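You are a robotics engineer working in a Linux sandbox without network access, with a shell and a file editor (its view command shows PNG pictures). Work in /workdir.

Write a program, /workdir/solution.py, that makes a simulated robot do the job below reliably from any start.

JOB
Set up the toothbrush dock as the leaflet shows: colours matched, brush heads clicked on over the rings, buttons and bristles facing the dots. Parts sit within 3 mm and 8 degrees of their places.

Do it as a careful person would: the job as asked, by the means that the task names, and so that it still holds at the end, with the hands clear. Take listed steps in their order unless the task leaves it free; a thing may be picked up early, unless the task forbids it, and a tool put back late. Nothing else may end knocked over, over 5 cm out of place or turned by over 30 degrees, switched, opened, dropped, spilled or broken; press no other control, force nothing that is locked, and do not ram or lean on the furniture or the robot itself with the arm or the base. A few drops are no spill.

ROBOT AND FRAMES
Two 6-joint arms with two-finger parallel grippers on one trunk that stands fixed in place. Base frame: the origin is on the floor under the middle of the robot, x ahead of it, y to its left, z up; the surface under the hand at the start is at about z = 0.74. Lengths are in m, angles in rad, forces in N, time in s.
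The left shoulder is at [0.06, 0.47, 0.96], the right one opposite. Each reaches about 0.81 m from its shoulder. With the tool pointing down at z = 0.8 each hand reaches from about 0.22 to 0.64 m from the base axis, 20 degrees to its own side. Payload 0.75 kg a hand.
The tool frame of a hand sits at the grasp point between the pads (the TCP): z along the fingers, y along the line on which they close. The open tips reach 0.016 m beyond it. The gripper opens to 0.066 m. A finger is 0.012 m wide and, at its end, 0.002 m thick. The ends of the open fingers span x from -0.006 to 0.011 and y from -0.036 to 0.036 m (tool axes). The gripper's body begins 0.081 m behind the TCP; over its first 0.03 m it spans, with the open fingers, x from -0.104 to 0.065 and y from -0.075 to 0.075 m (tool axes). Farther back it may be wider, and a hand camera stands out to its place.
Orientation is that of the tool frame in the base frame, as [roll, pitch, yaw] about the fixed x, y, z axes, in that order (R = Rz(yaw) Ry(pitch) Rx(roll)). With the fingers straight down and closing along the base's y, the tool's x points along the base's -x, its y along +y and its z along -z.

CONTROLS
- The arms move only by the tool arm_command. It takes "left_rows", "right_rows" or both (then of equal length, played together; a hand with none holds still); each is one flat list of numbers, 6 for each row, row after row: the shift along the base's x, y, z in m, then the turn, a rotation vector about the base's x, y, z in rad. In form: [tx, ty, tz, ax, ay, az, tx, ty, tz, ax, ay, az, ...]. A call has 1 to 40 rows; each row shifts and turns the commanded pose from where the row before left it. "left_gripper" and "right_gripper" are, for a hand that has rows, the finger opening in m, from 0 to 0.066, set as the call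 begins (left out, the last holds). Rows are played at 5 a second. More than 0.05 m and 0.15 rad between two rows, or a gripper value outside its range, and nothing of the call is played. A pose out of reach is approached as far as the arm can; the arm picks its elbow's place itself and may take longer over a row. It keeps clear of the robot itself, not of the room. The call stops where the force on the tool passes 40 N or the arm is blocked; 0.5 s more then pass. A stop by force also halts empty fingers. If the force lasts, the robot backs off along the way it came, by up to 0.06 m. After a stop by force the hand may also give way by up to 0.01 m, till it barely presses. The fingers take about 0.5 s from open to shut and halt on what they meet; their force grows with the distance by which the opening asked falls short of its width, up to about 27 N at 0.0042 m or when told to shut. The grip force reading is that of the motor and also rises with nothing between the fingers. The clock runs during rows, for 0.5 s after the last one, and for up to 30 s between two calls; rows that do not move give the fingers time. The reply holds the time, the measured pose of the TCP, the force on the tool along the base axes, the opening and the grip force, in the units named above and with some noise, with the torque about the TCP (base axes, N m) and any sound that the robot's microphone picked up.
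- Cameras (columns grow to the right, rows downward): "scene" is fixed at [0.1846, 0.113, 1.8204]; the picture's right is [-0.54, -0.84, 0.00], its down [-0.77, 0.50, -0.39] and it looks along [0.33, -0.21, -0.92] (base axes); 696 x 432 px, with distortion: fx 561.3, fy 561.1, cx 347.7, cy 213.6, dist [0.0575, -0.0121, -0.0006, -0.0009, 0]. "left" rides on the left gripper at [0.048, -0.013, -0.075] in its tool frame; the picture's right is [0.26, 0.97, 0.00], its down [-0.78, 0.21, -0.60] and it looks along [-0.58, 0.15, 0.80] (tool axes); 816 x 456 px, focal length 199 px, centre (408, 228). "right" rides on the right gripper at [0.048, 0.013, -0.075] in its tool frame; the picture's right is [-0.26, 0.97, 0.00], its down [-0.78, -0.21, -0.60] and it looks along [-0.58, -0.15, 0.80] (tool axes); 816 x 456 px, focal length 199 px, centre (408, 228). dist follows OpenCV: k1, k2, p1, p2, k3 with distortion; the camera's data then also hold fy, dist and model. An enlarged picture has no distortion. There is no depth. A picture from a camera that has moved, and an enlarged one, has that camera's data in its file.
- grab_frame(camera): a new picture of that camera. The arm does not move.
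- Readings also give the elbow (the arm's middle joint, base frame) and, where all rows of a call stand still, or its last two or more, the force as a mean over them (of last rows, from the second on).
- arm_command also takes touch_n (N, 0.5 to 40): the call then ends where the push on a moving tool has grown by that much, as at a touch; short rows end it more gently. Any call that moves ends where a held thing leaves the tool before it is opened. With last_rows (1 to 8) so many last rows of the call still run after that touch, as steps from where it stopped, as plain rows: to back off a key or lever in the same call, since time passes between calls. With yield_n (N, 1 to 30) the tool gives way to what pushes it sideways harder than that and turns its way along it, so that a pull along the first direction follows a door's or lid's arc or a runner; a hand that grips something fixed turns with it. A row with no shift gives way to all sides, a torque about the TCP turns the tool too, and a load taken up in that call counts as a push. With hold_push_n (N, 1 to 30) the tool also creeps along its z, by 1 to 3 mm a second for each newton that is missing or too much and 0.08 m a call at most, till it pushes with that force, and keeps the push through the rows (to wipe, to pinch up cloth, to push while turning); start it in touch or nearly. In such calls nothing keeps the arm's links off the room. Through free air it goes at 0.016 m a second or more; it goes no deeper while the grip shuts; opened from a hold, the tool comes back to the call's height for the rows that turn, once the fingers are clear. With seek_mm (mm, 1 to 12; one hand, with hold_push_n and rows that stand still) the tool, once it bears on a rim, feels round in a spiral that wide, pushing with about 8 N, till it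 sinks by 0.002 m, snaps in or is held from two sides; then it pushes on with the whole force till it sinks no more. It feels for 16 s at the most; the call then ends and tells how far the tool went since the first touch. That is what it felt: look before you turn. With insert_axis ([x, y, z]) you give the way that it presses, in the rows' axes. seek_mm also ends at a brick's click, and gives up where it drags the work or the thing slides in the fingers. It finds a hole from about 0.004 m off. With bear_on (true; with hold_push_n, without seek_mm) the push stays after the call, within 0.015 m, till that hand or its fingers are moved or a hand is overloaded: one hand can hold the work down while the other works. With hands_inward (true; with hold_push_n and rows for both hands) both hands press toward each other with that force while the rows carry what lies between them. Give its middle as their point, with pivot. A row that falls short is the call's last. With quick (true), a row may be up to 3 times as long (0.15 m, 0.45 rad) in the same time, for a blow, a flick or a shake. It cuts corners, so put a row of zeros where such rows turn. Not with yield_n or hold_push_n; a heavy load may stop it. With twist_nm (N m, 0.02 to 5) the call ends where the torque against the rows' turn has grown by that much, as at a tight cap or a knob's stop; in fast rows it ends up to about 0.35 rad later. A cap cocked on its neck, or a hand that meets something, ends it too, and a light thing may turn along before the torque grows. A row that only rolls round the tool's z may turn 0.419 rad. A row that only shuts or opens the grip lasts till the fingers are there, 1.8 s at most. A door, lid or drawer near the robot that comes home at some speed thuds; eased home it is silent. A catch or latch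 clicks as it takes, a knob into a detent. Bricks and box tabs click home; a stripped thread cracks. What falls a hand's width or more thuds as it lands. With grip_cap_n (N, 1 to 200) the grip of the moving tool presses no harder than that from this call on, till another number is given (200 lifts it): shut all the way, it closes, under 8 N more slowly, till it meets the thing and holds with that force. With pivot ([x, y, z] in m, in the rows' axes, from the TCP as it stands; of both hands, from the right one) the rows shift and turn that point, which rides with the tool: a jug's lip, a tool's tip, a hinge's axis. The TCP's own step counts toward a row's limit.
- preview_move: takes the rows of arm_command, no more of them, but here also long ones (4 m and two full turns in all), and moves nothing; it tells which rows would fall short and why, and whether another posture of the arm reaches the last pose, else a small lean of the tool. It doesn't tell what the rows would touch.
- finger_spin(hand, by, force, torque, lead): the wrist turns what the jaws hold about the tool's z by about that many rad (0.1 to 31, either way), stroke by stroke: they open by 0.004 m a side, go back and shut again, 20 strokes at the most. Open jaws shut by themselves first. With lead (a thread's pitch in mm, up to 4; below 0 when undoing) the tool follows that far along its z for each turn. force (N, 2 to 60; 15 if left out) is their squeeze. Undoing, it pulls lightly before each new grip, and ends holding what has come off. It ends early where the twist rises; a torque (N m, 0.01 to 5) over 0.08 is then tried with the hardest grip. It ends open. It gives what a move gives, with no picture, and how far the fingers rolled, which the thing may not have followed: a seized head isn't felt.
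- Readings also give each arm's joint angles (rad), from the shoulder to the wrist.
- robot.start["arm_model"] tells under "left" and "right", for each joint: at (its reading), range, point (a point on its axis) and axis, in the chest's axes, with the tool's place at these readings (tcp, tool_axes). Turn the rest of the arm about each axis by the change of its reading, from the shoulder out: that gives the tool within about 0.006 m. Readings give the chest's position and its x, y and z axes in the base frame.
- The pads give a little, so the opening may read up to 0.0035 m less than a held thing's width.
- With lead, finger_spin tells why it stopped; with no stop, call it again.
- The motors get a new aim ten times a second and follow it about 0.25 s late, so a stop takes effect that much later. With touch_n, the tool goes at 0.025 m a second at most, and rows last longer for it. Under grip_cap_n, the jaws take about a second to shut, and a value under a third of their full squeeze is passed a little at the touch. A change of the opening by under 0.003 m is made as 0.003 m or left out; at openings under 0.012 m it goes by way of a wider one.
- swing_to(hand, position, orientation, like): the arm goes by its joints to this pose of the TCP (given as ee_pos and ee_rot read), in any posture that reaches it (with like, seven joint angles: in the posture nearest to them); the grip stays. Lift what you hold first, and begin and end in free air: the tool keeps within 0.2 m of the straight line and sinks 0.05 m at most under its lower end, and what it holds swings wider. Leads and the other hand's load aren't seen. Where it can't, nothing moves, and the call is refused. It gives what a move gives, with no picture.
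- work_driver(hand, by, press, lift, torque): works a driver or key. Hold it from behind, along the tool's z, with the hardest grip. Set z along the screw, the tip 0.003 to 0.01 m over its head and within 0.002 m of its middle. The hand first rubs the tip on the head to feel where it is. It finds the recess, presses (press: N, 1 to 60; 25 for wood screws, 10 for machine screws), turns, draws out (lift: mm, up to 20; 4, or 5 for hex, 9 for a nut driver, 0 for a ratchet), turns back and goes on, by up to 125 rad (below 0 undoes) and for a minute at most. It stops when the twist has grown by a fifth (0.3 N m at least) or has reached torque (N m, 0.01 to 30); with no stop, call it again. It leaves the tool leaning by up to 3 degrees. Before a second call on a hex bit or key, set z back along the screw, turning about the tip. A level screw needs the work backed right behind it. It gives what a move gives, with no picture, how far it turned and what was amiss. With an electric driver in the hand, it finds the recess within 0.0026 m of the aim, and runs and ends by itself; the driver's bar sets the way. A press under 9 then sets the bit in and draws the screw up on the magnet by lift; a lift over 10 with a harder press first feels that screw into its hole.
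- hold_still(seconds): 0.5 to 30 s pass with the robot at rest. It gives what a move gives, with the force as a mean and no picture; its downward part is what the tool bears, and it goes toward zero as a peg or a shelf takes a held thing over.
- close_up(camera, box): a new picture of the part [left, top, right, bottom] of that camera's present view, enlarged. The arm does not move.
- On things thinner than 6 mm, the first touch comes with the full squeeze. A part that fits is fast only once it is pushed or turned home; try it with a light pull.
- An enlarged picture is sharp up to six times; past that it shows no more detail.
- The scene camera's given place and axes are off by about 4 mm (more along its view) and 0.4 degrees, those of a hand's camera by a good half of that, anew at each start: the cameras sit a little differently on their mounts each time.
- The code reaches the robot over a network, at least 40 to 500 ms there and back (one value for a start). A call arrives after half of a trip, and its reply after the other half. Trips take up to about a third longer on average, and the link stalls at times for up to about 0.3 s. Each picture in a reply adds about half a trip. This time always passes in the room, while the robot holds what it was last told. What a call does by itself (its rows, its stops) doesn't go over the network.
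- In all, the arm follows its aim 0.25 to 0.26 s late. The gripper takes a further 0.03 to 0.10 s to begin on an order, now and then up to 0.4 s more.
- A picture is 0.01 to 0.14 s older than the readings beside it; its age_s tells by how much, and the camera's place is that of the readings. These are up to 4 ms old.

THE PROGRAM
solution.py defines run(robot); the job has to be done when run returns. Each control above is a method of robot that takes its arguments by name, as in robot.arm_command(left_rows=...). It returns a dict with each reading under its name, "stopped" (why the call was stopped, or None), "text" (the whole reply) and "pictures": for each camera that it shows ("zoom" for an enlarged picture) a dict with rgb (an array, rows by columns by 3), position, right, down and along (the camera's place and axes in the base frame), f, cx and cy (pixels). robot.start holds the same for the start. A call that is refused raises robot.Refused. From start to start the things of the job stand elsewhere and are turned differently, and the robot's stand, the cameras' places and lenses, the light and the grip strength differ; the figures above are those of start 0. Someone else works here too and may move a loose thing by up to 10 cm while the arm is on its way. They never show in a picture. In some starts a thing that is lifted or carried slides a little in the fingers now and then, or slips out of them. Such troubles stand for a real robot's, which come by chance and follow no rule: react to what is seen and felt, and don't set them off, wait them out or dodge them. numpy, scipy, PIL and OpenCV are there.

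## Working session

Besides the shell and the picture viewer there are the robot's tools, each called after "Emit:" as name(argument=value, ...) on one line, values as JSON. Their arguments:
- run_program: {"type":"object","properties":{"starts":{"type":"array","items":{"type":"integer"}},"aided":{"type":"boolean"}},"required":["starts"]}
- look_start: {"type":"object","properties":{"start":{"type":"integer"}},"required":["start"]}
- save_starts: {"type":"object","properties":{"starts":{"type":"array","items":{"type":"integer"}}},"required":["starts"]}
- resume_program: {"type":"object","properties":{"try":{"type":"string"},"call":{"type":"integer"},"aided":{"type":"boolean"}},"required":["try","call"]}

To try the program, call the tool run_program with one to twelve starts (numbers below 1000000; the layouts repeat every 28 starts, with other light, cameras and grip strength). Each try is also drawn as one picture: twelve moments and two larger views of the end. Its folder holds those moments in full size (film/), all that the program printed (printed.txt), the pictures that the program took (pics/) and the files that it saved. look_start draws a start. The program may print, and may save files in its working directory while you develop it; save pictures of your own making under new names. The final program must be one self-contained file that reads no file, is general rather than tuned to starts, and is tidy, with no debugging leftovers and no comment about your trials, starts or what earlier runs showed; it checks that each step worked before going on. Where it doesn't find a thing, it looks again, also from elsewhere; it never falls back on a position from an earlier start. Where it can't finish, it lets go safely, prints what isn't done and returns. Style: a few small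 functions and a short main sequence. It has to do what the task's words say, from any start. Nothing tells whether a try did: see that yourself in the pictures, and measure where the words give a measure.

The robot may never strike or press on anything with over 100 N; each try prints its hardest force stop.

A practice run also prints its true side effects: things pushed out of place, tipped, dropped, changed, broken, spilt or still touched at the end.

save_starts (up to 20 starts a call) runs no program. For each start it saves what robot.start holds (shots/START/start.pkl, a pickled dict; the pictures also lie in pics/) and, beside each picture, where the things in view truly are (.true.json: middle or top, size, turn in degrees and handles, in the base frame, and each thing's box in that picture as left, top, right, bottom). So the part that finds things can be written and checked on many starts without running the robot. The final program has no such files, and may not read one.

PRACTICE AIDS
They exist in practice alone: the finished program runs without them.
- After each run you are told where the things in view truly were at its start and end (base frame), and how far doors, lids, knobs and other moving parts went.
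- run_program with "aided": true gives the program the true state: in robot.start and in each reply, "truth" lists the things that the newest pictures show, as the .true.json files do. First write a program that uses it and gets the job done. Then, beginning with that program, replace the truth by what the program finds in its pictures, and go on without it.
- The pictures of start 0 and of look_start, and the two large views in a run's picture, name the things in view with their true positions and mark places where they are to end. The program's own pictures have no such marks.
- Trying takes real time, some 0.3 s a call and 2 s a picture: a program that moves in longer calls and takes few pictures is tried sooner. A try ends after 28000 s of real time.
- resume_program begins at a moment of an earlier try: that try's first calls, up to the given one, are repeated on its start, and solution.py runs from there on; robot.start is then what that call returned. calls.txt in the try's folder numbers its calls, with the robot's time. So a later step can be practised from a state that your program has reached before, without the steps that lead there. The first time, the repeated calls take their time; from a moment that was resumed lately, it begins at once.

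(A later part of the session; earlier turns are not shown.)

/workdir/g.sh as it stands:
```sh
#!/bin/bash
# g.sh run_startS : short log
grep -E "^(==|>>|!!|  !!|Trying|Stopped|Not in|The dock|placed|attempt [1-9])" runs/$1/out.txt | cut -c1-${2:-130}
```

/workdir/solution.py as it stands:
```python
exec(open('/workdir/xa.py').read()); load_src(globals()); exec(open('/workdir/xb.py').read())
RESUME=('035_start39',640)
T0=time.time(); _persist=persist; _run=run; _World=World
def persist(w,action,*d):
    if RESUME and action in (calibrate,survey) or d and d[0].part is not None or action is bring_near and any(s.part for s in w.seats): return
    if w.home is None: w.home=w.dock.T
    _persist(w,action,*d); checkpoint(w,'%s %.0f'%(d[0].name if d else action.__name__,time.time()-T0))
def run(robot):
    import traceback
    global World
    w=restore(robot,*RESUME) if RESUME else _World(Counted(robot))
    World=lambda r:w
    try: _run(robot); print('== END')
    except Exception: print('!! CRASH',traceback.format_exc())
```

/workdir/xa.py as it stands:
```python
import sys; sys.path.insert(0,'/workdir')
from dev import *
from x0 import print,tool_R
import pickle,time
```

Emit:
resume_program(try="035_start39", call=640, aided=true)

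```text
start 39: the program ran to its end; ended at 1407 s after 269 calls; force stops 0; side effects: none; picture: runs/037_start39/film.png
truly, at the start (base frame, m): toothbrush dock middle [0.389, -0.06, 0.761], turned 53.0 degrees; teal toothbrush handle middle [0.437, 0.286, 0.82], turned -89.0 degrees; teal marker ring middle [0.388, -0.505, 0.744], turned 6.0 degrees; pink toothbrush handle middle [0.509, 0.177, 0.82], turned -89.0 degrees; pink marker ring middle [0.515, -0.428, 0.749], turned -159.0 degrees; blue toothbrush handle middle [0.439, 0.176, 0.82], turned -89.0 degrees; blue marker ring middle [0.413, -0.254, 0.744], turned -109.0 degrees; yellow toothbrush handle middle [0.507, 0.287, 0.82], turned -89.0 degrees; yellow marker ring middle [0.509, -0.46, 0.749], turned 108.0 degrees; rinse beaker middle [0.553, -0.339, 0.786], turned -163.0 degrees; sand timer middle [0.395, 0.239, 0.785], turned -33.0 degrees; brush head middle [0.457, -0.303, 0.785], turned -89.0 degrees; brush head middle [0.458, -0.347, 0.785], turned -89.0 degrees; brush head middle [0.459, -0.391, 0.785], turned -89.0 degrees; brush head middle [0.46, -0.435, 0.785], turned -89.0 degrees; brush head tray middle [0.455, -0.37, 0.749], turned -89.0 degrees
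truly, at the end (base frame, m): toothbrush dock middle [0.389, -0.06, 0.761], turned 53.0 degrees; teal toothbrush handle middle [0.333, -0.125, 0.837], turned 53.0 degrees; teal marker ring middle [0.333, -0.126, 0.891], turned -47.0 degrees; pink toothbrush handle middle [0.359, -0.09, 0.837], turned 52.0 degrees; pink marker ring middle [0.359, -0.089, 0.891], turned 145.0 degrees; blue toothbrush handle middle [0.385, -0.054, 0.837], turned 54.0 degrees; blue marker ring middle [0.385, -0.054, 0.891], turned 15.0 degrees; yellow toothbrush handle middle [0.412, -0.019, 0.837], turned 54.0 degrees; yellow marker ring middle [0.412, -0.019, 0.891], turned 130.0 degrees; rinse beaker middle [0.454, 0.028, 0.803], turned 65.0 degrees; sand timer middle [0.309, -0.158, 0.802], turned 97.0 degrees; brush head middle [0.413, -0.02, 0.935], turned 54.0 degrees; brush head middle [0.387, -0.056, 0.935], turned 53.0 degrees; brush head middle [0.361, -0.091, 0.936], turned 54.0 degrees; brush head middle [0.335, -0.126, 0.935], turned 53.0 degrees; brush head tray middle [0.457, -0.367, 0.749], turned -89.0 degrees
```

```bash
cd /workdir && ./g.sh 037_start39 200 | tail -60; python3 build.py; wc -l final.py
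```

```text
>> pink brush head right 2.6 pink brush head [ 0.7  0.7 21.6] lean 15
attempt 1 head [ 0.1  1.7  3.9 15.3 -0.5 -8.8]
Trying again: the head has turned in the fingers
Trying again: the head has turned in the fingers
placed head pink brush head 0.52 [  -0.3   -0.3   -0.2  -16.8  -20.4 -453.4]
Trying again: the head does not sit right
>> pink brush head right 1.6 pink brush head [-1.   1.  49.5] lean 30
  !! c721 right ['heard: snap'] None
placed head pink brush head 0.57 [  2.4  -0.1  -1.3 -21.    1.7 105.1]
Trying again: the head does not sit right
>> pink brush head right 5.0 pink brush head [ 0.7  0.7 21.6] lean 15
placed head pink brush head 0.68 [-0.   2.5 -2.1 -4.   8.  35. ]
== checkpoint 748 pink brush head 1171
>> teal brush head right 2.6 teal brush head [ 0.7 -0.7 21.6] lean 15
  !! c789 right ['heard: snap'] None
placed head teal brush head 0.67 [-1.7  0.  -2.1 21.5 -3.6 -0. ]
== checkpoint 796 teal brush head 1291
>> beaker right 9.6 spot [ 0.  -0.  74.9] lean 30
placed beaker spot 0.72 [ 1.5  0.8 -0.1  7.8 -2.2 -0.2]
>> beaker left 0.3 beaker [ 0.   0.  74.9] lean 30
placed beaker beaker 0.89 [ 0.1 -0.5 -0.6  8.8  4.2  0.1]
== checkpoint 860 beaker 1436
>> timer left 4.5 timer [ 3.4  1.9 81.8] lean 50
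attempt 1 timer [ 0.3 -0.4 -1.  17.1  4.1 11. ]
placed timer timer 0.66 [  0.    0.    0.6  -6.5 -38.4  -0.3]
== checkpoint 908 timer 1527
The dock is set up.
== END
unused local proposals score
1860 lines; longest 150
1860 final.py
```

```bash
cd /workdir && cp final.py solution.py && python3 -c "import ast;ast.parse(open('solution.py').read())" && sed -n 1,140p solution.py
```

```text
"""Sets up the toothbrush dock: handles, rings, brush heads, then beaker and timer.

Parts are found and measured by fitting their outlines to the hand cameras' pictures. Every carry is
planned from those measurements, corrected by sight on the way, and checked before the next one begins.
"""
from contextlib import suppress

import cv2
import numpy as np
from scipy.ndimage import gaussian_filter1d
from scipy.optimize import least_squares
from scipy.spatial import ConvexHull
from scipy.spatial.transform import Rotation

MM = 1e-3
DEG = np.pi / 180
UP = np.array([0.0, 0.0, 1.0])
TABLE = 0.74


# ---------------------------------------------------------------- poses

def pose(p=(0, 0, 0), turn=(0, 0, 0)):
    """4x4 pose from a position and a rotation vector or matrix."""
    T = np.eye(4)
    turn = np.asarray(turn, float)
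    T[:3, :3] = turn if turn.ndim == 2 else cv2.Rodrigues(turn)[0]
    T[:3, 3] = p
    return T


def inv(T):
    return pose(-T[:3, :3].T @ T[:3, 3], T[:3, :3].T)


def apply(T, P):
    return np.asarray(P, float) @ T[:3, :3].T + T[:3, 3]


def rotvec(R):
    return Rotation.from_matrix(R[:3, :3]).as_rotvec()


def gap(A, B):
    """Shift and turn (base axes) that lead from pose A to pose B."""
    return np.r_[B[:3, 3] - A[:3, 3], rotvec(B[:3, :3] @ A[:3, :3].T)]


def moved(T, step):
    return pose(T[:3, 3] + step[:3], pose(turn=step[3:])[:3, :3] @ T[:3, :3])


def shifted(T, shift):
    return pose(shift) @ T


def upright(p, yaw=0.0):
    return pose(p, UP * yaw)


def yaw_of(T):
    return np.arctan2(T[1, 0] - T[0, 1], T[0, 0] + T[1, 1])


def tilt_of(T):
    return np.arccos(np.clip(T[2, 2], -1, 1))


def wrap(a):
    return (a + np.pi) % (2 * np.pi) - np.pi


def unit(v):
    return v / np.maximum(np.linalg.norm(v, axis=-1, keepdims=True), 1e-12)


def norm(v):
    return np.linalg.norm(v, axis=-1)


# ---------------------------------------------------------------- shapes

def section(level, at, angle):
    """Points of a rounded rectangle (z, half x, half y, corner radius; mm) with these outward normals."""
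    z, a, b, r = level if len(level) == 4 else (level[0],) + (level[1],) * 3
    c, s = np.cos(angle), np.sin(angle)
    return np.c_[at[0] + (a - r) * np.sign(c) + r * c, at[1] + (b - r) * np.sign(s) + r * s, z + 0 * c] * MM


def circle(radius, z, n=6, at=(0, 0)):
    angle = (np.arange(n) + 0.2) * 2 * np.pi / n
    return list(np.c_[at[0] + radius * np.cos(angle), at[1] + radius * np.sin(angle), np.full(n, z)])


class Shape:
    """A part as its picture edges and as the convex solids that hide things. Sizes are given in mm.

    Each edge has a kind: what lies on its inner side (a colour, 'light', 'dark' or 'any')."""
    FACETS = np.arange(16) * np.pi / 8 + 1e-6
    AROUND = np.arange(360) * DEG + 1e-6

    def __init__(self):
        self.curves, self.walls, self.solids, self.blocks, self.corners, self.marks = [], [], [], [], [], []

    def line(self, kind, a, b, out, step=2.0):
        a, b = np.array(a) * MM, np.array(b) * MM
        n = max(2, int(norm(b - a) / MM / step))
        P = a + (b - a) * ((np.arange(n) + 0.5) / n)[:, None]
        self.curves.append((kind, P, np.tile(unit(b - a), (n, 1)), np.tile(out, (n, 1)), 0, None))

    def rim(self, kind, level, at=(0, 0), end=0, frame=None, step=2.0):
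        """A closed edge. At a top or bottom end (1, -1) it only counts in the outline, on a side's frame only from the front."""
        ring = section(level, at, np.r_[self.AROUND, 1e-6])
        way = np.r_[0, np.cumsum(norm(np.diff(ring, axis=0)))]
        n = max(20, int(way[-1] / MM / step))
        s = (np.arange(n) + 0.5) / n * way[-1]
        P = np.array([np.interp(s, way, ring[:, i]) for i in range(3)]).T
        angle = np.interp(s, way, np.arange(361) * DEG)
        out = np.c_[np.cos(angle), np.sin(angle), 0 * angle]
        along = np.cross(UP, out)
        if frame is not None:
            P, along, out = apply(frame, P), along @ frame[:3, :3].T, out @ frame[:3, :3].T
        self.curves.append((kind, P, along, out, end, frame))

    def body(self, kind, levels, at=(0, 0), step=2.0):
        """A stack of frusta; their outlines count as edges unless kind is None."""
        for low, high in zip(levels, levels[1:]):
            A, B = section(low, at, self.FACETS), section(high, at, self.FACETS)
            N = self.wall_normals(A, B, self.FACETS)
            self.solids.append((np.r_[N, [UP, -UP]], np.r_[(N * A).sum(1), B[0, 2], -A[0, 2]]))
            half = (np.maximum(A.max(0), B.max(0)) - np.r_[at, 0] * MM)[:2]
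            self.blocks.append([*np.multiply(at, MM), *half, max(low[-1], high[-1]) * MM, A[0, 2], B[0, 2]])
            if kind:
                A, B = section(low, at, self.AROUND), section(high, at, self.AROUND)
                self.walls.append((kind, A, B, self.wall_normals(A, B, self.AROUND), step))

    def hull(self, corners):
        self.corners.append(np.array(corners) * MM)
        planes = np.unique(ConvexHull(self.corners[-1]).equations.round(7), axis=0)
        self.solids.append((planes[:, :3], -planes[:, 3]))
```

Emit:
run_program(starts=[64,73,57,59,61,63])

```text
start 64: the program ran to its end; ended at 1398 s after 838 calls; force stops 0; side effects: none; picture: runs/038_start64/film.png
truly, at the start (base frame, m): toothbrush dock middle [0.495, 0.061, 0.761], turned 3.0 degrees; teal toothbrush handle middle [0.458, 0.301, 0.82], turned -86.0 degrees; teal marker ring middle [0.384, -0.39, 0.749], turned -178.0 degrees; pink toothbrush handle middle [0.536, 0.196, 0.82], turned -86.0 degrees; pink marker ring middle [0.312, -0.385, 0.744], turned 7.0 degrees; blue toothbrush handle middle [0.466, 0.191, 0.82], turned -86.0 degrees; blue marker ring middle [0.529, -0.236, 0.744], turned 110.0 degrees; yellow toothbrush handle middle [0.528, 0.306, 0.82], turned -86.0 degrees; yellow marker ring middle [0.429, -0.431, 0.749], turned 37.0 degrees; rinse beaker middle [0.569, -0.407, 0.786], turned -47.0 degrees; sand timer middle [0.429, 0.258, 0.785], turned 30.0 degrees; brush head middle [0.472, -0.305, 0.785], turned -91.0 degrees; brush head middle [0.471, -0.349, 0.785], turned -91.0 degrees; brush head middle [0.471, -0.393, 0.785], turned -91.0 degrees; brush head middle [0.47, -0.437, 0.785], turned -91.0 degrees; brush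 head tray middle [0.468, -0.371, 0.749], turned -91.0 degrees
truly, at the end (base frame, m): toothbrush dock middle [0.465, 0.043, 0.761], turned -6.0 degrees; teal toothbrush handle middle [0.38, 0.057, 0.837], turned -4.0 degrees; pink toothbrush handle middle [0.424, 0.052, 0.837], turned -5.0 degrees; blue toothbrush handle middle [0.467, 0.048, 0.837], turned -6.0 degrees; yellow toothbrush handle middle [0.511, 0.044, 0.837], turned -5.0 degrees; yellow marker ring middle [0.512, 0.044, 0.891], turned 19.0 degrees; rinse beaker middle [0.575, 0.032, 0.803], turned -47.0 degrees; sand timer middle [0.34, 0.06, 0.802], turned -142.0 degrees; brush head middle [0.511, 0.042, 0.935], turned -7.0 degrees; brush head tray middle [0.471, -0.368, 0.749], turned -92.0 degrees; handle tray middle [0.457, 0.246, 0.748], turned -86.0 degrees; blue pyjama top middle [0.643, 0.579, 0.776], its own corners (two of the hem, then the upper outer ends) [[0.564, 0.575, 0.745], [0.636, 0.583, 0.745], [0.692, 0.481, 0.745], [0.588, 0.656, 0.745]], the middle of its top edge [0.727, 0.556, 0.749], 20% lying open; wash tub middle [0.64, 0.57, 0.785], turned -90.0 degrees
Trying again: the pink ring is not where it was
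Trying again: the pink ring is not where it was
Trying again: the pink ring is not where it was
Trying again: the pink ring is not where it was
Trying again: the pink ring is not where it was
Trying again: the pink ring is not where it was
The dock is set up.

start 73: the program ran to its end; ended at 1357 s after 842 calls; force stops 3, the hardest at 129 N; side effects: none; picture: runs/038_start73/film.png
truly, at the start (base frame, m): toothbrush dock middle [0.454, -0.063, 0.761], turned -175.0 degrees; teal toothbrush handle middle [0.455, 0.254, 0.82], turned -105.0 degrees; teal marker ring middle [0.522, -0.424, 0.749], turned -84.0 degrees; pink toothbrush handle middle [0.494, 0.129, 0.82], turned -105.0 degrees; pink marker ring middle [0.503, -0.5, 0.744], turned 128.0 degrees; blue toothbrush handle middle [0.426, 0.147, 0.82], turned -105.0 degrees; blue marker ring middle [0.363, -0.318, 0.749], turned 158.0 degrees; yellow toothbrush handle middle [0.523, 0.235, 0.82], turned -105.0 degrees; yellow marker ring middle [0.306, -0.244, 0.744], turned -90.0 degrees; rinse beaker middle [0.631, -0.355, 0.781], turned -100.0 degrees; sand timer middle [0.412, 0.298, 0.785], turned 10.0 degrees; brush head middle [0.468, -0.299, 0.785], turned -90.0 degrees; brush head middle [0.468, -0.343, 0.785], turned -90.0 degrees; brush head middle [0.468, -0.387, 0.785], turned -90.0 degrees; brush head middle [0.468, -0.431, 0.785], turned -90.0 degrees; brush head tray middle [0.465, -0.365, 0.749], turned -90.0 degrees
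truly, at the end (base frame, m): toothbrush dock middle [0.538, -0.11, 0.761], turned -166.0 degrees; teal toothbrush handle middle [0.623, -0.095, 0.837], turned -166.0 degrees; teal marker ring middle [0.623, -0.095, 0.891], turned -105.0 degrees; pink toothbrush handle middle [0.58, -0.105, 0.837], turned -167.0 degrees; pink marker ring middle [0.58, -0.106, 0.891], turned 64.0 degrees; blue toothbrush handle middle [0.538, -0.116, 0.837], turned -166.0 degrees; blue marker ring middle [0.538, -0.116, 0.891], turned 94.0 degrees; yellow toothbrush handle middle [0.486, -0.291, 0.76], turned 5.0 degrees; yellow marker ring middle [0.49, -0.346, 0.755], turned -177.0 degrees; rinse beaker middle [0.634, -0.359, 0.781], turned -100.0 degrees; sand timer middle [0.4, -0.349, 0.755], turned -72.0 degrees; brush head middle [0.491, -0.39, 0.753], turned 77.0 degrees; brush head middle [0.567, 0.032, 0.746], turned 76.0 degrees; brush head middle [0.581, -0.104, 0.936], turned 151.0 degrees; brush head middle [0.623, -0.093, 0.936], turned -166.0 degrees; brush head tray middle [0.466, -0.364, 0.749], turned -90.0 degrees
Trying again: stopped in row 27 (right hand): the force on the tool passed its limit at 129 N (the readings are from after the stop); the commanded pose is now the measured one
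Trying again: the timer has slid in the fingers
Trying again: the timer has slid in the fingers
Trying again: the timer has slid in the fingers
Trying again: the timer has slid in the fingers
Trying again: the timer has slid in the fingers
Trying again: the timer has slid in the fingers
Trying again: the timer has slid in the fingers
Trying again: stopped in row 4 (right hand): the force on the tool passed its limit at 40 N (the readings are from after the stop); the commanded pose is now the measured one
Trying again: stopped in row 8 (right hand): the force on the tool passed its limit at 40 N (the readings are from after the stop); the commanded pose is now the measured one
Trying again: the timer has slid in the fingers
Stopped: too many tries
Not in place: beaker, timer

start 57: the program ran to its end; ended at 1503 s after 809 calls; force stops 0; side effects: none; picture: runs/038_start57/film.png
truly, at the start (base frame, m): toothbrush dock middle [0.475, -0.089, 0.761], turned -1.0 degrees; teal toothbrush handle middle [0.503, 0.267, 0.82], turned -94.0 degrees; teal marker ring middle [0.353, -0.318, 0.744], turned -164.0 degrees; pink toothbrush handle middle [0.566, 0.153, 0.82], turned -94.0 degrees; pink marker ring middle [0.561, -0.358, 0.749], turned -68.0 degrees; blue toothbrush handle middle [0.496, 0.158, 0.82], turned -94.0 degrees; blue marker ring middle [0.525, -0.227, 0.744], turned -141.0 degrees; yellow toothbrush handle middle [0.573, 0.263, 0.82], turned -94.0 degrees; yellow marker ring middle [0.349, -0.425, 0.744], turned -149.0 degrees; rinse beaker middle [0.638, -0.224, 0.781], turned 120.0 degrees; sand timer middle [0.43, 0.295, 0.785], turned 29.0 degrees; brush head middle [0.518, -0.299, 0.785], turned -90.0 degrees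; brush head middle [0.518, -0.343, 0.785], turned -90.0 degrees; brush head middle [0.518, -0.387, 0.785], turned -90.0 degrees; brush head middle [0.518, -0.431, 0.785], turned -90.0 degrees; handle tray middle [0.495, 0.213, 0.748], turned -94.0 degrees
truly, at the end (base frame, m): toothbrush dock middle [0.475, -0.089, 0.761], turned -1.0 degrees; teal toothbrush handle middle [0.389, -0.081, 0.837], turned -2.0 degrees; teal marker ring middle [0.389, -0.081, 0.891], turned -46.0 degrees; pink toothbrush handle middle [0.433, -0.082, 0.837], turned -2.0 degrees; pink marker ring middle [0.433, -0.082, 0.891], turned 100.0 degrees; blue toothbrush handle middle [0.477, -0.083, 0.837], turned 0.0 degrees; blue marker ring middle [0.477, -0.083, 0.891], turned -46.0 degrees; yellow toothbrush handle middle [0.521, -0.084, 0.837], turned -1.0 degrees; yellow marker ring middle [0.521, -0.084, 0.891], turned -15.0 degrees; rinse beaker middle [0.585, -0.091, 0.803], turned -152.0 degrees; sand timer middle [0.349, -0.08, 0.802], turned -109.0 degrees; brush head middle [0.521, -0.086, 0.935], turned -4.0 degrees; brush head middle [0.477, -0.085, 0.935], turned -2.0 degrees; brush head middle [0.433, -0.084, 0.935], turned -1.0 degrees; brush head middle [0.389, -0.083, 0.935], turned -1.0 degrees; brush head tray middle [0.516, -0.365, 0.749], turned -90.0 degrees
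Trying again: the blue handle has slid in the fingers
The dock is set up.

start 59: the program ran to its end; ended at 1301 s after 914 calls; force stops 0; side effects: none; picture: runs/038_start59/film.png
truly, at the start (base frame, m): toothbrush dock middle [0.447, -0.095, 0.761], turned -7.0 degrees; teal toothbrush handle middle [0.427, 0.335, 0.82], turned -87.0 degrees; teal marker ring middle [0.639, -0.491, 0.744], turned -81.0 degrees; pink toothbrush handle middle [0.504, 0.229, 0.82], turned -87.0 degrees; pink marker ring middle [0.295, -0.422, 0.744], turned -124.0 degrees; blue toothbrush handle middle [0.434, 0.225, 0.82], turned -87.0 degrees; blue marker ring middle [0.327, -0.266, 0.744], turned -148.0 degrees; yellow toothbrush handle middle [0.497, 0.339, 0.82], turned -87.0 degrees; yellow marker ring middle [0.43, -0.451, 0.749], turned 12.0 degrees; rinse beaker middle [0.549, -0.305, 0.786], turned 98.0 degrees; sand timer middle [0.318, 0.121, 0.78], turned -66.0 degrees; brush head middle [0.468, -0.299, 0.785], turned -90.0 degrees; brush head middle [0.468, -0.343, 0.785], turned -90.0 degrees; brush head middle [0.468, -0.387, 0.785], turned -90.0 degrees; brush head middle [0.468, -0.431, 0.785], turned -90.0 degrees; brush head tray middle [0.465, -0.365, 0.749], turned -90.0 degrees
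truly, at the end (base frame, m): toothbrush dock middle [0.447, -0.095, 0.761], turned -7.0 degrees; teal toothbrush handle middle [0.362, -0.078, 0.837], turned -7.0 degrees; teal marker ring middle [0.362, -0.079, 0.891], turned -47.0 degrees; pink toothbrush handle middle [0.405, -0.083, 0.837], turned -7.0 degrees; pink marker ring middle [0.405, -0.084, 0.891], turned 157.0 degrees; blue toothbrush handle middle [0.449, -0.089, 0.837], turned -7.0 degrees; blue marker ring middle [0.449, -0.089, 0.891], turned -96.0 degrees; yellow toothbrush handle middle [0.493, -0.094, 0.837], turned -7.0 degrees; yellow marker ring middle [0.492, -0.094, 0.891], turned -38.0 degrees; rinse beaker middle [0.556, -0.108, 0.803], turned 95.0 degrees; sand timer middle [0.322, -0.073, 0.802], turned 178.0 degrees; brush head middle [0.492, -0.097, 0.935], turned -6.0 degrees; brush head middle [0.449, -0.091, 0.935], turned -7.0 degrees; brush head middle [0.405, -0.086, 0.935], turned -4.0 degrees; brush head middle [0.362, -0.08, 0.935], turned -5.0 degrees; brush head tray middle [0.467, -0.364, 0.749], turned -90.0 degrees
Trying again: the fingers did not get round the blue ring
The dock is set up.

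start 61: the program ran to its end; ended at 1208 s after 786 calls; force stops 14, the hardest at 46 N; side effects: none; picture: runs/038_start61/film.png
truly, at the start (base frame, m): toothbrush dock middle [0.424, -0.039, 0.761], turned 177.0 degrees; teal toothbrush handle middle [0.409, 0.28, 0.82], turned -64.0 degrees; pink toothbrush handle middle [0.52, 0.211, 0.82], turned -64.0 degrees; pink marker ring middle [0.395, -0.499, 0.744], turned 50.0 degrees; blue toothbrush handle middle [0.457, 0.181, 0.82], turned -64.0 degrees; blue marker ring middle [0.322, -0.159, 0.744], turned 1.0 degrees; yellow toothbrush handle middle [0.472, 0.31, 0.82], turned -64.0 degrees; yellow marker ring middle [0.614, -0.478, 0.744], turned 14.0 degrees; rinse beaker middle [0.636, -0.402, 0.781], turned -2.0 degrees; sand timer middle [0.345, 0.152, 0.785], turned 172.0 degrees; brush head middle [0.45, -0.293, 0.785], turned -91.0 degrees; brush head middle [0.449, -0.337, 0.785], turned -91.0 degrees; brush head middle [0.449, -0.381, 0.785], turned -91.0 degrees; brush head middle [0.448, -0.425, 0.785], turned -91.0 degrees; brush head tray middle [0.446, -0.359, 0.749], turned -91.0 degrees; handle tray middle [0.429, 0.228, 0.748], turned -64.0 degrees
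truly, at the end (base frame, m): toothbrush dock middle [0.465, -0.051, 0.761], turned 170.0 degrees; teal toothbrush handle middle [0.549, -0.072, 0.837], turned 170.0 degrees; teal marker ring middle [0.549, -0.071, 0.891], turned 174.0 degrees; pink toothbrush handle middle [0.506, -0.064, 0.837], turned 170.0 degrees; pink marker ring middle [0.505, -0.064, 0.891], turned -13.0 degrees; blue toothbrush handle middle [0.462, -0.057, 0.837], turned 170.0 degrees; blue marker ring middle [0.462, -0.057, 0.891], turned -147.0 degrees; yellow toothbrush handle middle [0.419, -0.049, 0.837], turned 170.0 degrees; yellow marker ring middle [0.419, -0.049, 0.891], turned 60.0 degrees; rinse beaker middle [0.636, -0.402, 0.781], turned -2.0 degrees; sand timer middle [0.38, 0.153, 0.755], turned 161.0 degrees; brush head middle [0.419, -0.046, 0.935], turned 169.0 degrees; brush head middle [0.462, -0.054, 0.935], turned 171.0 degrees; brush head middle [0.506, -0.062, 0.935], turned 168.0 degrees; brush head middle [0.549, -0.071, 0.936], turned -168.0 degrees; brush head tray middle [0.445, -0.358, 0.749], turned -91.0 degrees
ing again: stopped in row 8 (right hand): the force on the tool passed its limit at 40 N (the readings are from after the stop); the commanded pose is now the measured one
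Trying again: stopped in row 7 (right hand): the force on the tool passed its limit at 44 N (the readings are from after the stop); the commanded pose is now the measured one
Trying again: stopped in row 8 (right hand): the force on the tool passed its limit at 46 N (the readings are from after the stop); the commanded pose is now the measured one
Trying again: stopped in row 10 (right hand): the force on the tool passed its limit at 41 N (the readings are from after the stop); the commanded pose is now the measured one
Trying again: stopped in row 9 (right hand): the force on the tool passed its limit at 40 N (the readings are from after the stop); the commanded pose is now the measured one
Trying again: stopped in row 6 (right hand): the force on the tool passed its limit at 43 N (the readings are from after the stop); the commanded pose is now the measured one
Trying again: stopped in row 7 (right hand): the force on the tool passed its limit at 46 N (the readings are from after the stop); the commanded pose is now the measured one
Trying again: stopped in row 9 (right hand): the force on the tool passed its limit at 40 N (the readings are from after the stop); the commanded pose is now the measured one
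Trying again: stopped in row 7 (right hand): the force on the tool passed its limit at 40 N (the readings are from after the stop); the commanded pose is now the measured one
Trying again: stopped in row 9 (right hand): the force on the tool passed its limit at 43 N (the readings are from after the stop); the commanded pose is now the measured one
Trying again: stopped in row 6 (right hand): the force on the tool passed its limit at 43 N (the readings are from after the stop); the commanded pose is now the measured one
Trying again: stopped in row 7 (right hand): the force on the tool passed its limit at 44 N (the readings are from after the stop); the commanded pose is now the measured one
Trying again: stopped in row 6 (right hand): the force on the tool passed its limit at 44 N (the readings are from after the stop); the commanded pose is now the measured one
Trying again: stopped in row 6 (right hand): the force on the tool passed its limit at 43 N (the readings are from after the stop); the commanded pose is now the measured one
Stopped: too many tries
Not in place: beaker, timer

start 63: the program ran to its end; ended at 1207 s after 826 calls; force stops 0; side effects: none; picture: runs/038_start63/film.png
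truly, at the start (base frame, m): toothbrush dock middle [0.472, -0.016, 0.761], turned 36.0 degrees; teal toothbrush handle middle [0.458, 0.319, 0.82], turned -91.0 degrees; teal marker ring middle [0.504, -0.403, 0.749], turned -100.0 degrees; pink toothbrush handle middle [0.527, 0.208, 0.82], turned -91.0 degrees; pink marker ring middle [0.547, -0.432, 0.749], turned -14.0 degrees; blue toothbrush handle middle [0.457, 0.209, 0.82], turned -91.0 degrees; blue marker ring middle [0.513, -0.231, 0.744], turned 124.0 degrees; yellow toothbrush handle middle [0.528, 0.318, 0.82], turned -91.0 degrees; yellow marker ring middle [0.433, -0.398, 0.749], turned -35.0 degrees; rinse beaker middle [0.636, -0.342, 0.781], turned -91.0 degrees; sand timer middle [0.356, 0.098, 0.75], turned 157.0 degrees; brush head middle [0.468, -0.299, 0.785], turned -90.0 degrees; brush head middle [0.468, -0.343, 0.785], turned -90.0 degrees; brush head middle [0.468, -0.387, 0.785], turned -90.0 degrees; brush head middle [0.468, -0.431, 0.785], turned -90.0 degrees; brush head tray middle [0.465, -0.365, 0.749], turned -90.0 degrees
truly, at the end (base frame, m): toothbrush dock middle [0.472, -0.016, 0.761], turned 36.0 degrees; teal toothbrush handle middle [0.399, -0.062, 0.837], turned 35.0 degrees; teal marker ring middle [0.4, -0.062, 0.891], turned 152.0 degrees; pink toothbrush handle middle [0.435, -0.036, 0.837], turned 38.0 degrees; pink marker ring middle [0.435, -0.036, 0.891], turned -49.0 degrees; blue toothbrush handle middle [0.47, -0.01, 0.837], turned 36.0 degrees; blue marker ring middle [0.47, -0.01, 0.891], turned -156.0 degrees; yellow toothbrush handle middle [0.506, 0.016, 0.837], turned 36.0 degrees; yellow marker ring middle [0.507, 0.016, 0.891], turned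 61.0 degrees; rinse beaker middle [0.562, 0.048, 0.803], turned -122.0 degrees; sand timer middle [0.367, -0.085, 0.802], turned -95.0 degrees; brush head middle [0.508, 0.014, 0.935], turned 37.0 degrees; brush head middle [0.472, -0.012, 0.935], turned 39.0 degrees; brush head middle [0.436, -0.038, 0.935], turned 37.0 degrees; brush head middle [0.401, -0.064, 0.935], turned 36.0 degrees; brush head tray middle [0.467, -0.364, 0.749], turned -90.0 degrees
Trying again: the beaker is not where it was
The dock is set up.
```

View /workdir/runs/038_start73/film.png

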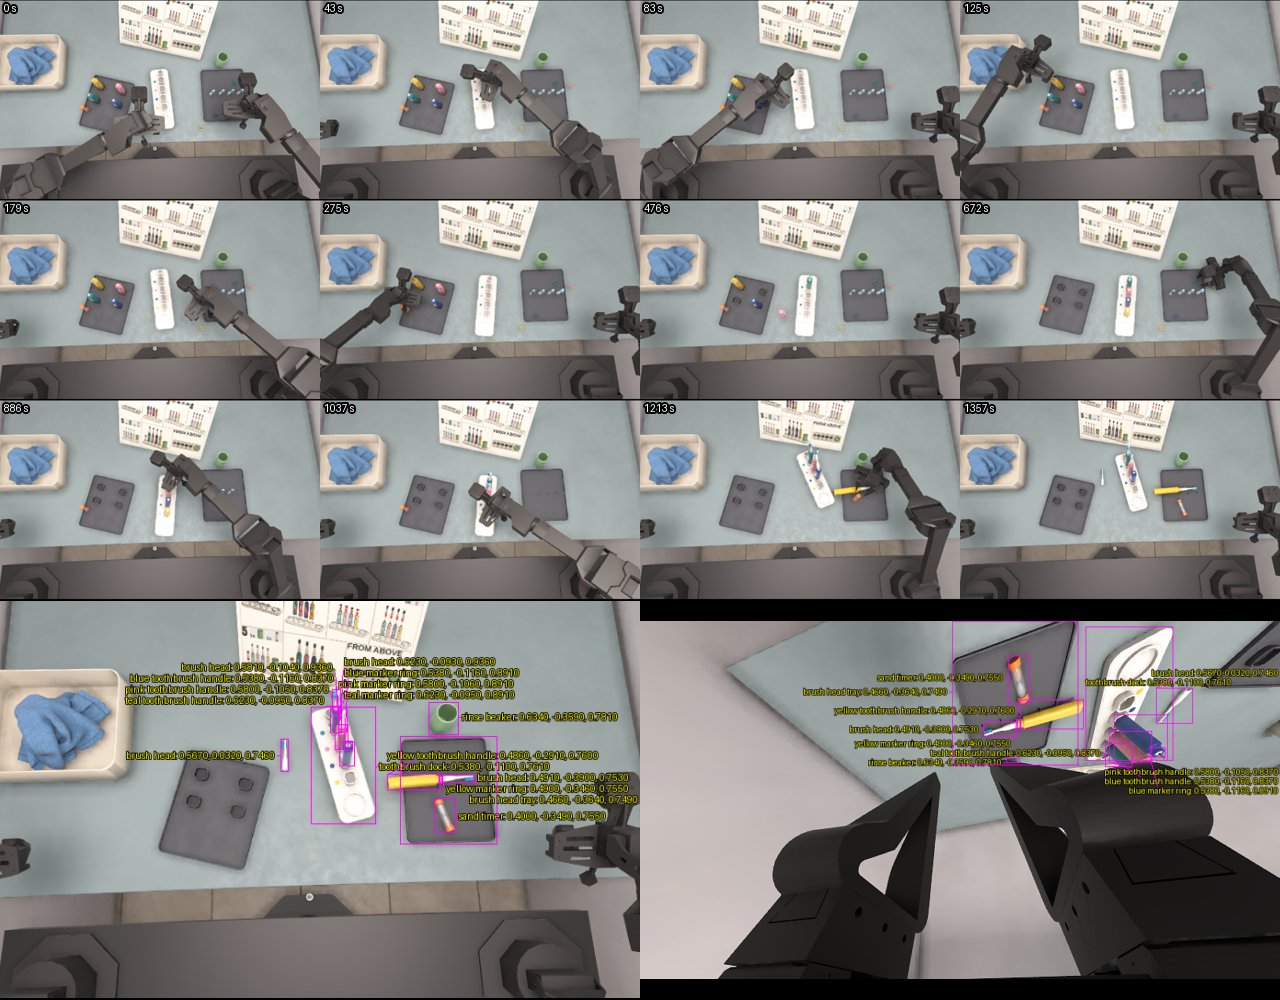

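View /workdir/runs/038_start61/film.png

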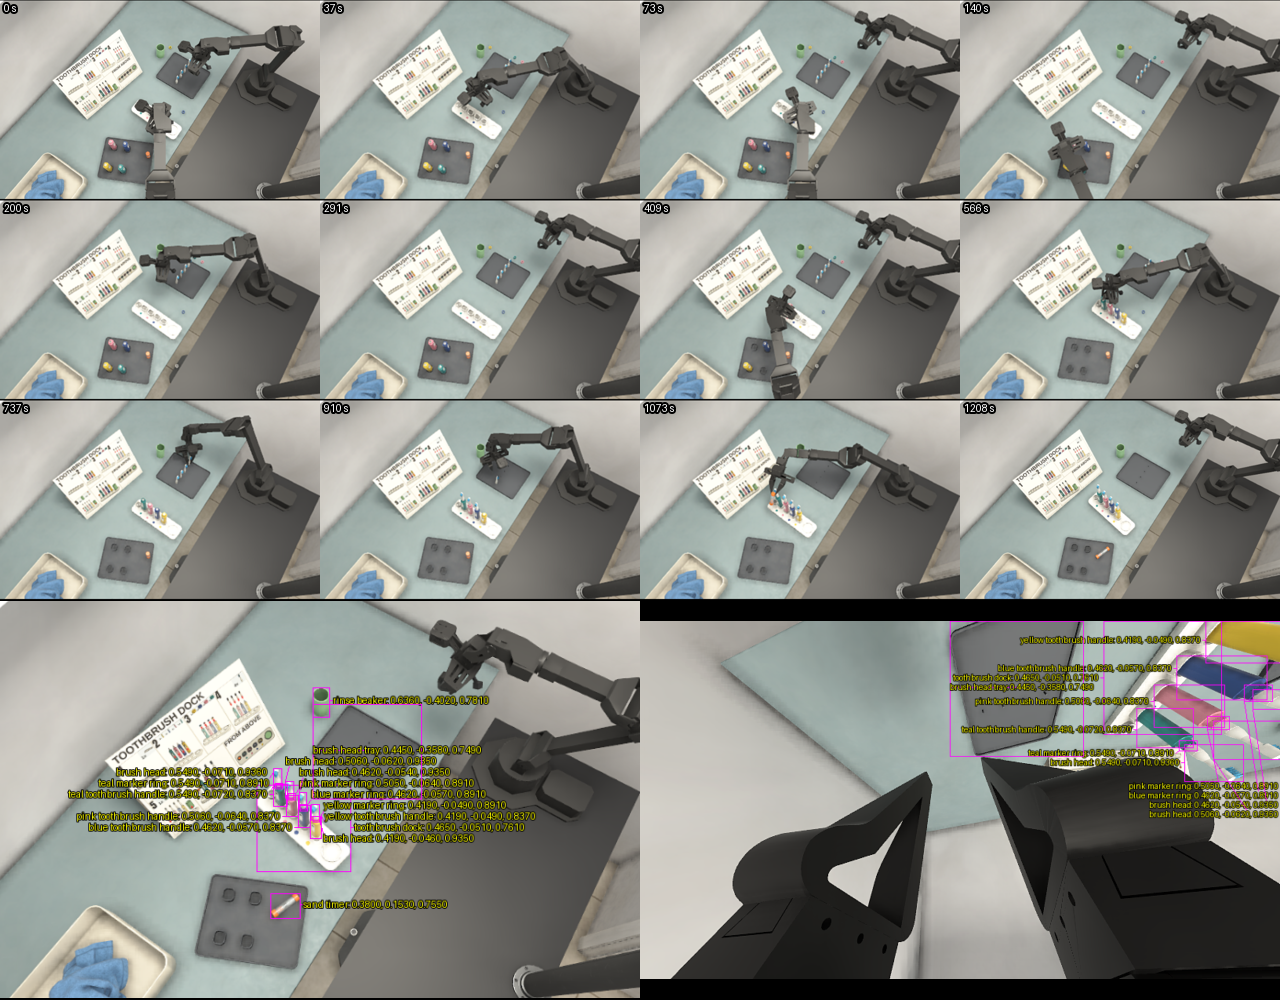

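View /workdir/runs/038_start64/film.png

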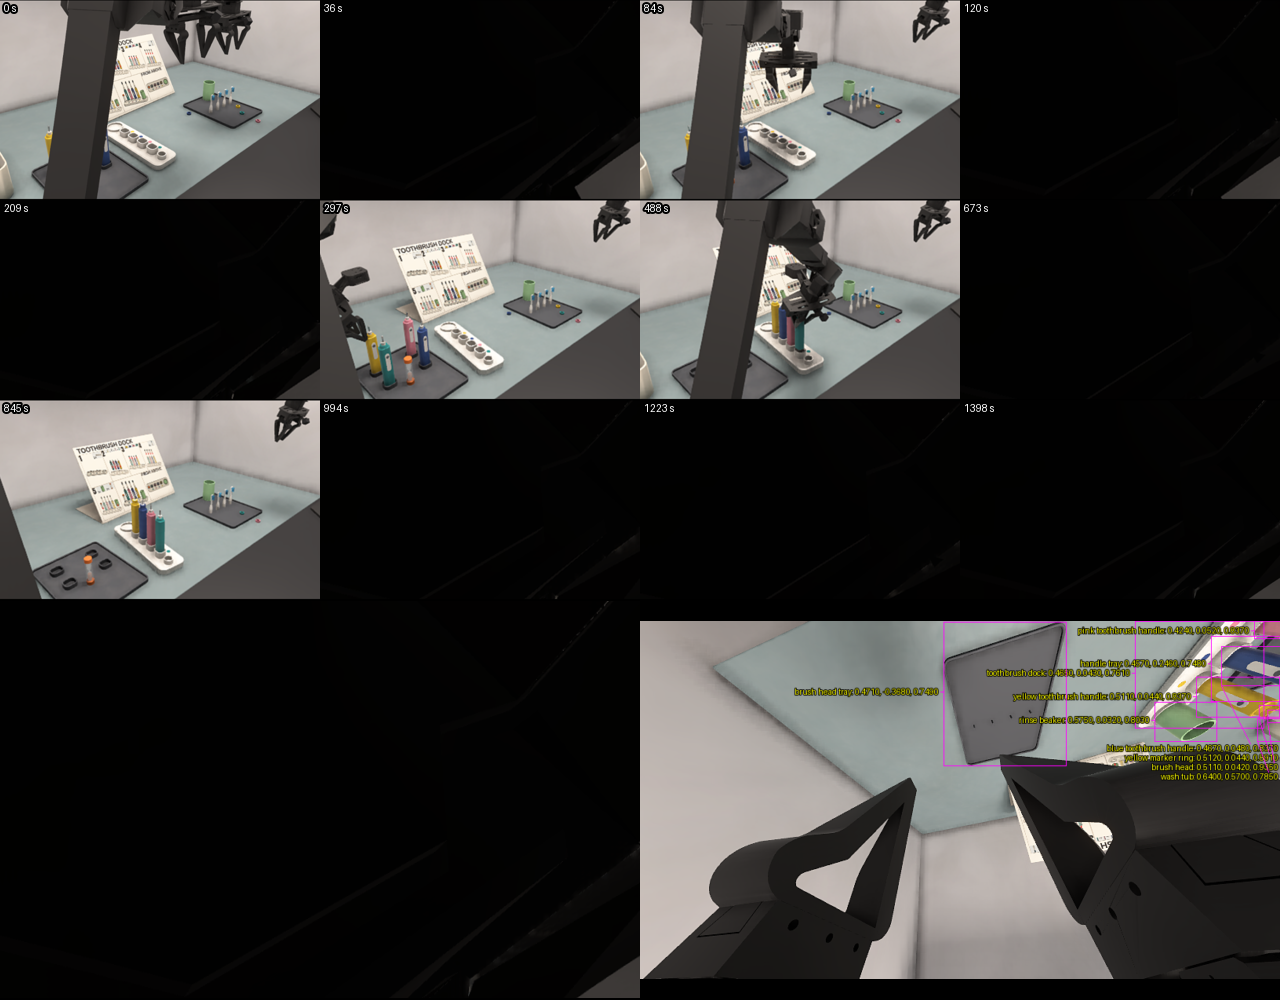

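```bash
cd /workdir && ls runs/038_start73 runs/038_start73/film | head -40; grep -n -i "stop" runs/038_start73/calls.txt | cut -c1-260 | head; grep -n -i "stop" runs/038_start61/calls.txt | cut -c1-200| head -20; head -c 1500 runs/038_start61/printed.txt; sed -n 1,5p runs/038_start73/calls.txt | cut -c1-300
```

```text
runs/038_start73:
calls.txt
film
film.png
pics
printed.txt
solution.py

runs/038_start73/film:
00_0s.png
01_43s.png
02_83s.png
03_125s.png
04_179s.png
05_275s.png
06_476s.png
07_672s.png
08_886s.png
09_1037s.png
10_1213s.png
11_1357s.png
Trying again: stopped in row 8 (right hand): the force on the tool passed its limit at 40 N (the readings are from after the stop); the commanded pose is now the measured one
Trying again: stopped in row 7 (right hand): the force on the tool passed its limit at 44 N (the readings are from after the stop); the commanded pose is now the measured one
Trying again: stopped in row 8 (right hand): the force on the tool passed its limit at 46 N (the readings are from after the stop); the commanded pose is now the measured one
Trying again: stopped in row 10 (right hand): the force on the tool passed its limit at 41 N (the readings are from after the stop); the commanded pose is now the measured one
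Trying again: stopped in row 9 (right hand): the force on the tool passed its limit at 40 N (the readings are from after the stop); the commanded pose is now the measured one
Trying again: stopped in row 6 (right hand): the force on the tool passed its limit at 43 N (the readings are from after the stop); the commanded pose is now the measured one
Trying again: stopped in row 7 (right hand): the force on the tool passed its limit at 46 N (the readings are from after the stop); the commanded pose is now the measured one
Trying again: stopped in row 9 (right hand): the force on the tool passed its limit at 40 N (the readings are from after the stop); the commanded pose is now the measured one
Trying again: stopped in row 7 (right hand): the force on the tool passed its limit at 40 N (the re1 0.3 s close_up
2 1.0 s close_up
3 4.6 s arm_command
4 7.7 s arm_command
5 7.9 s grab_frame
```

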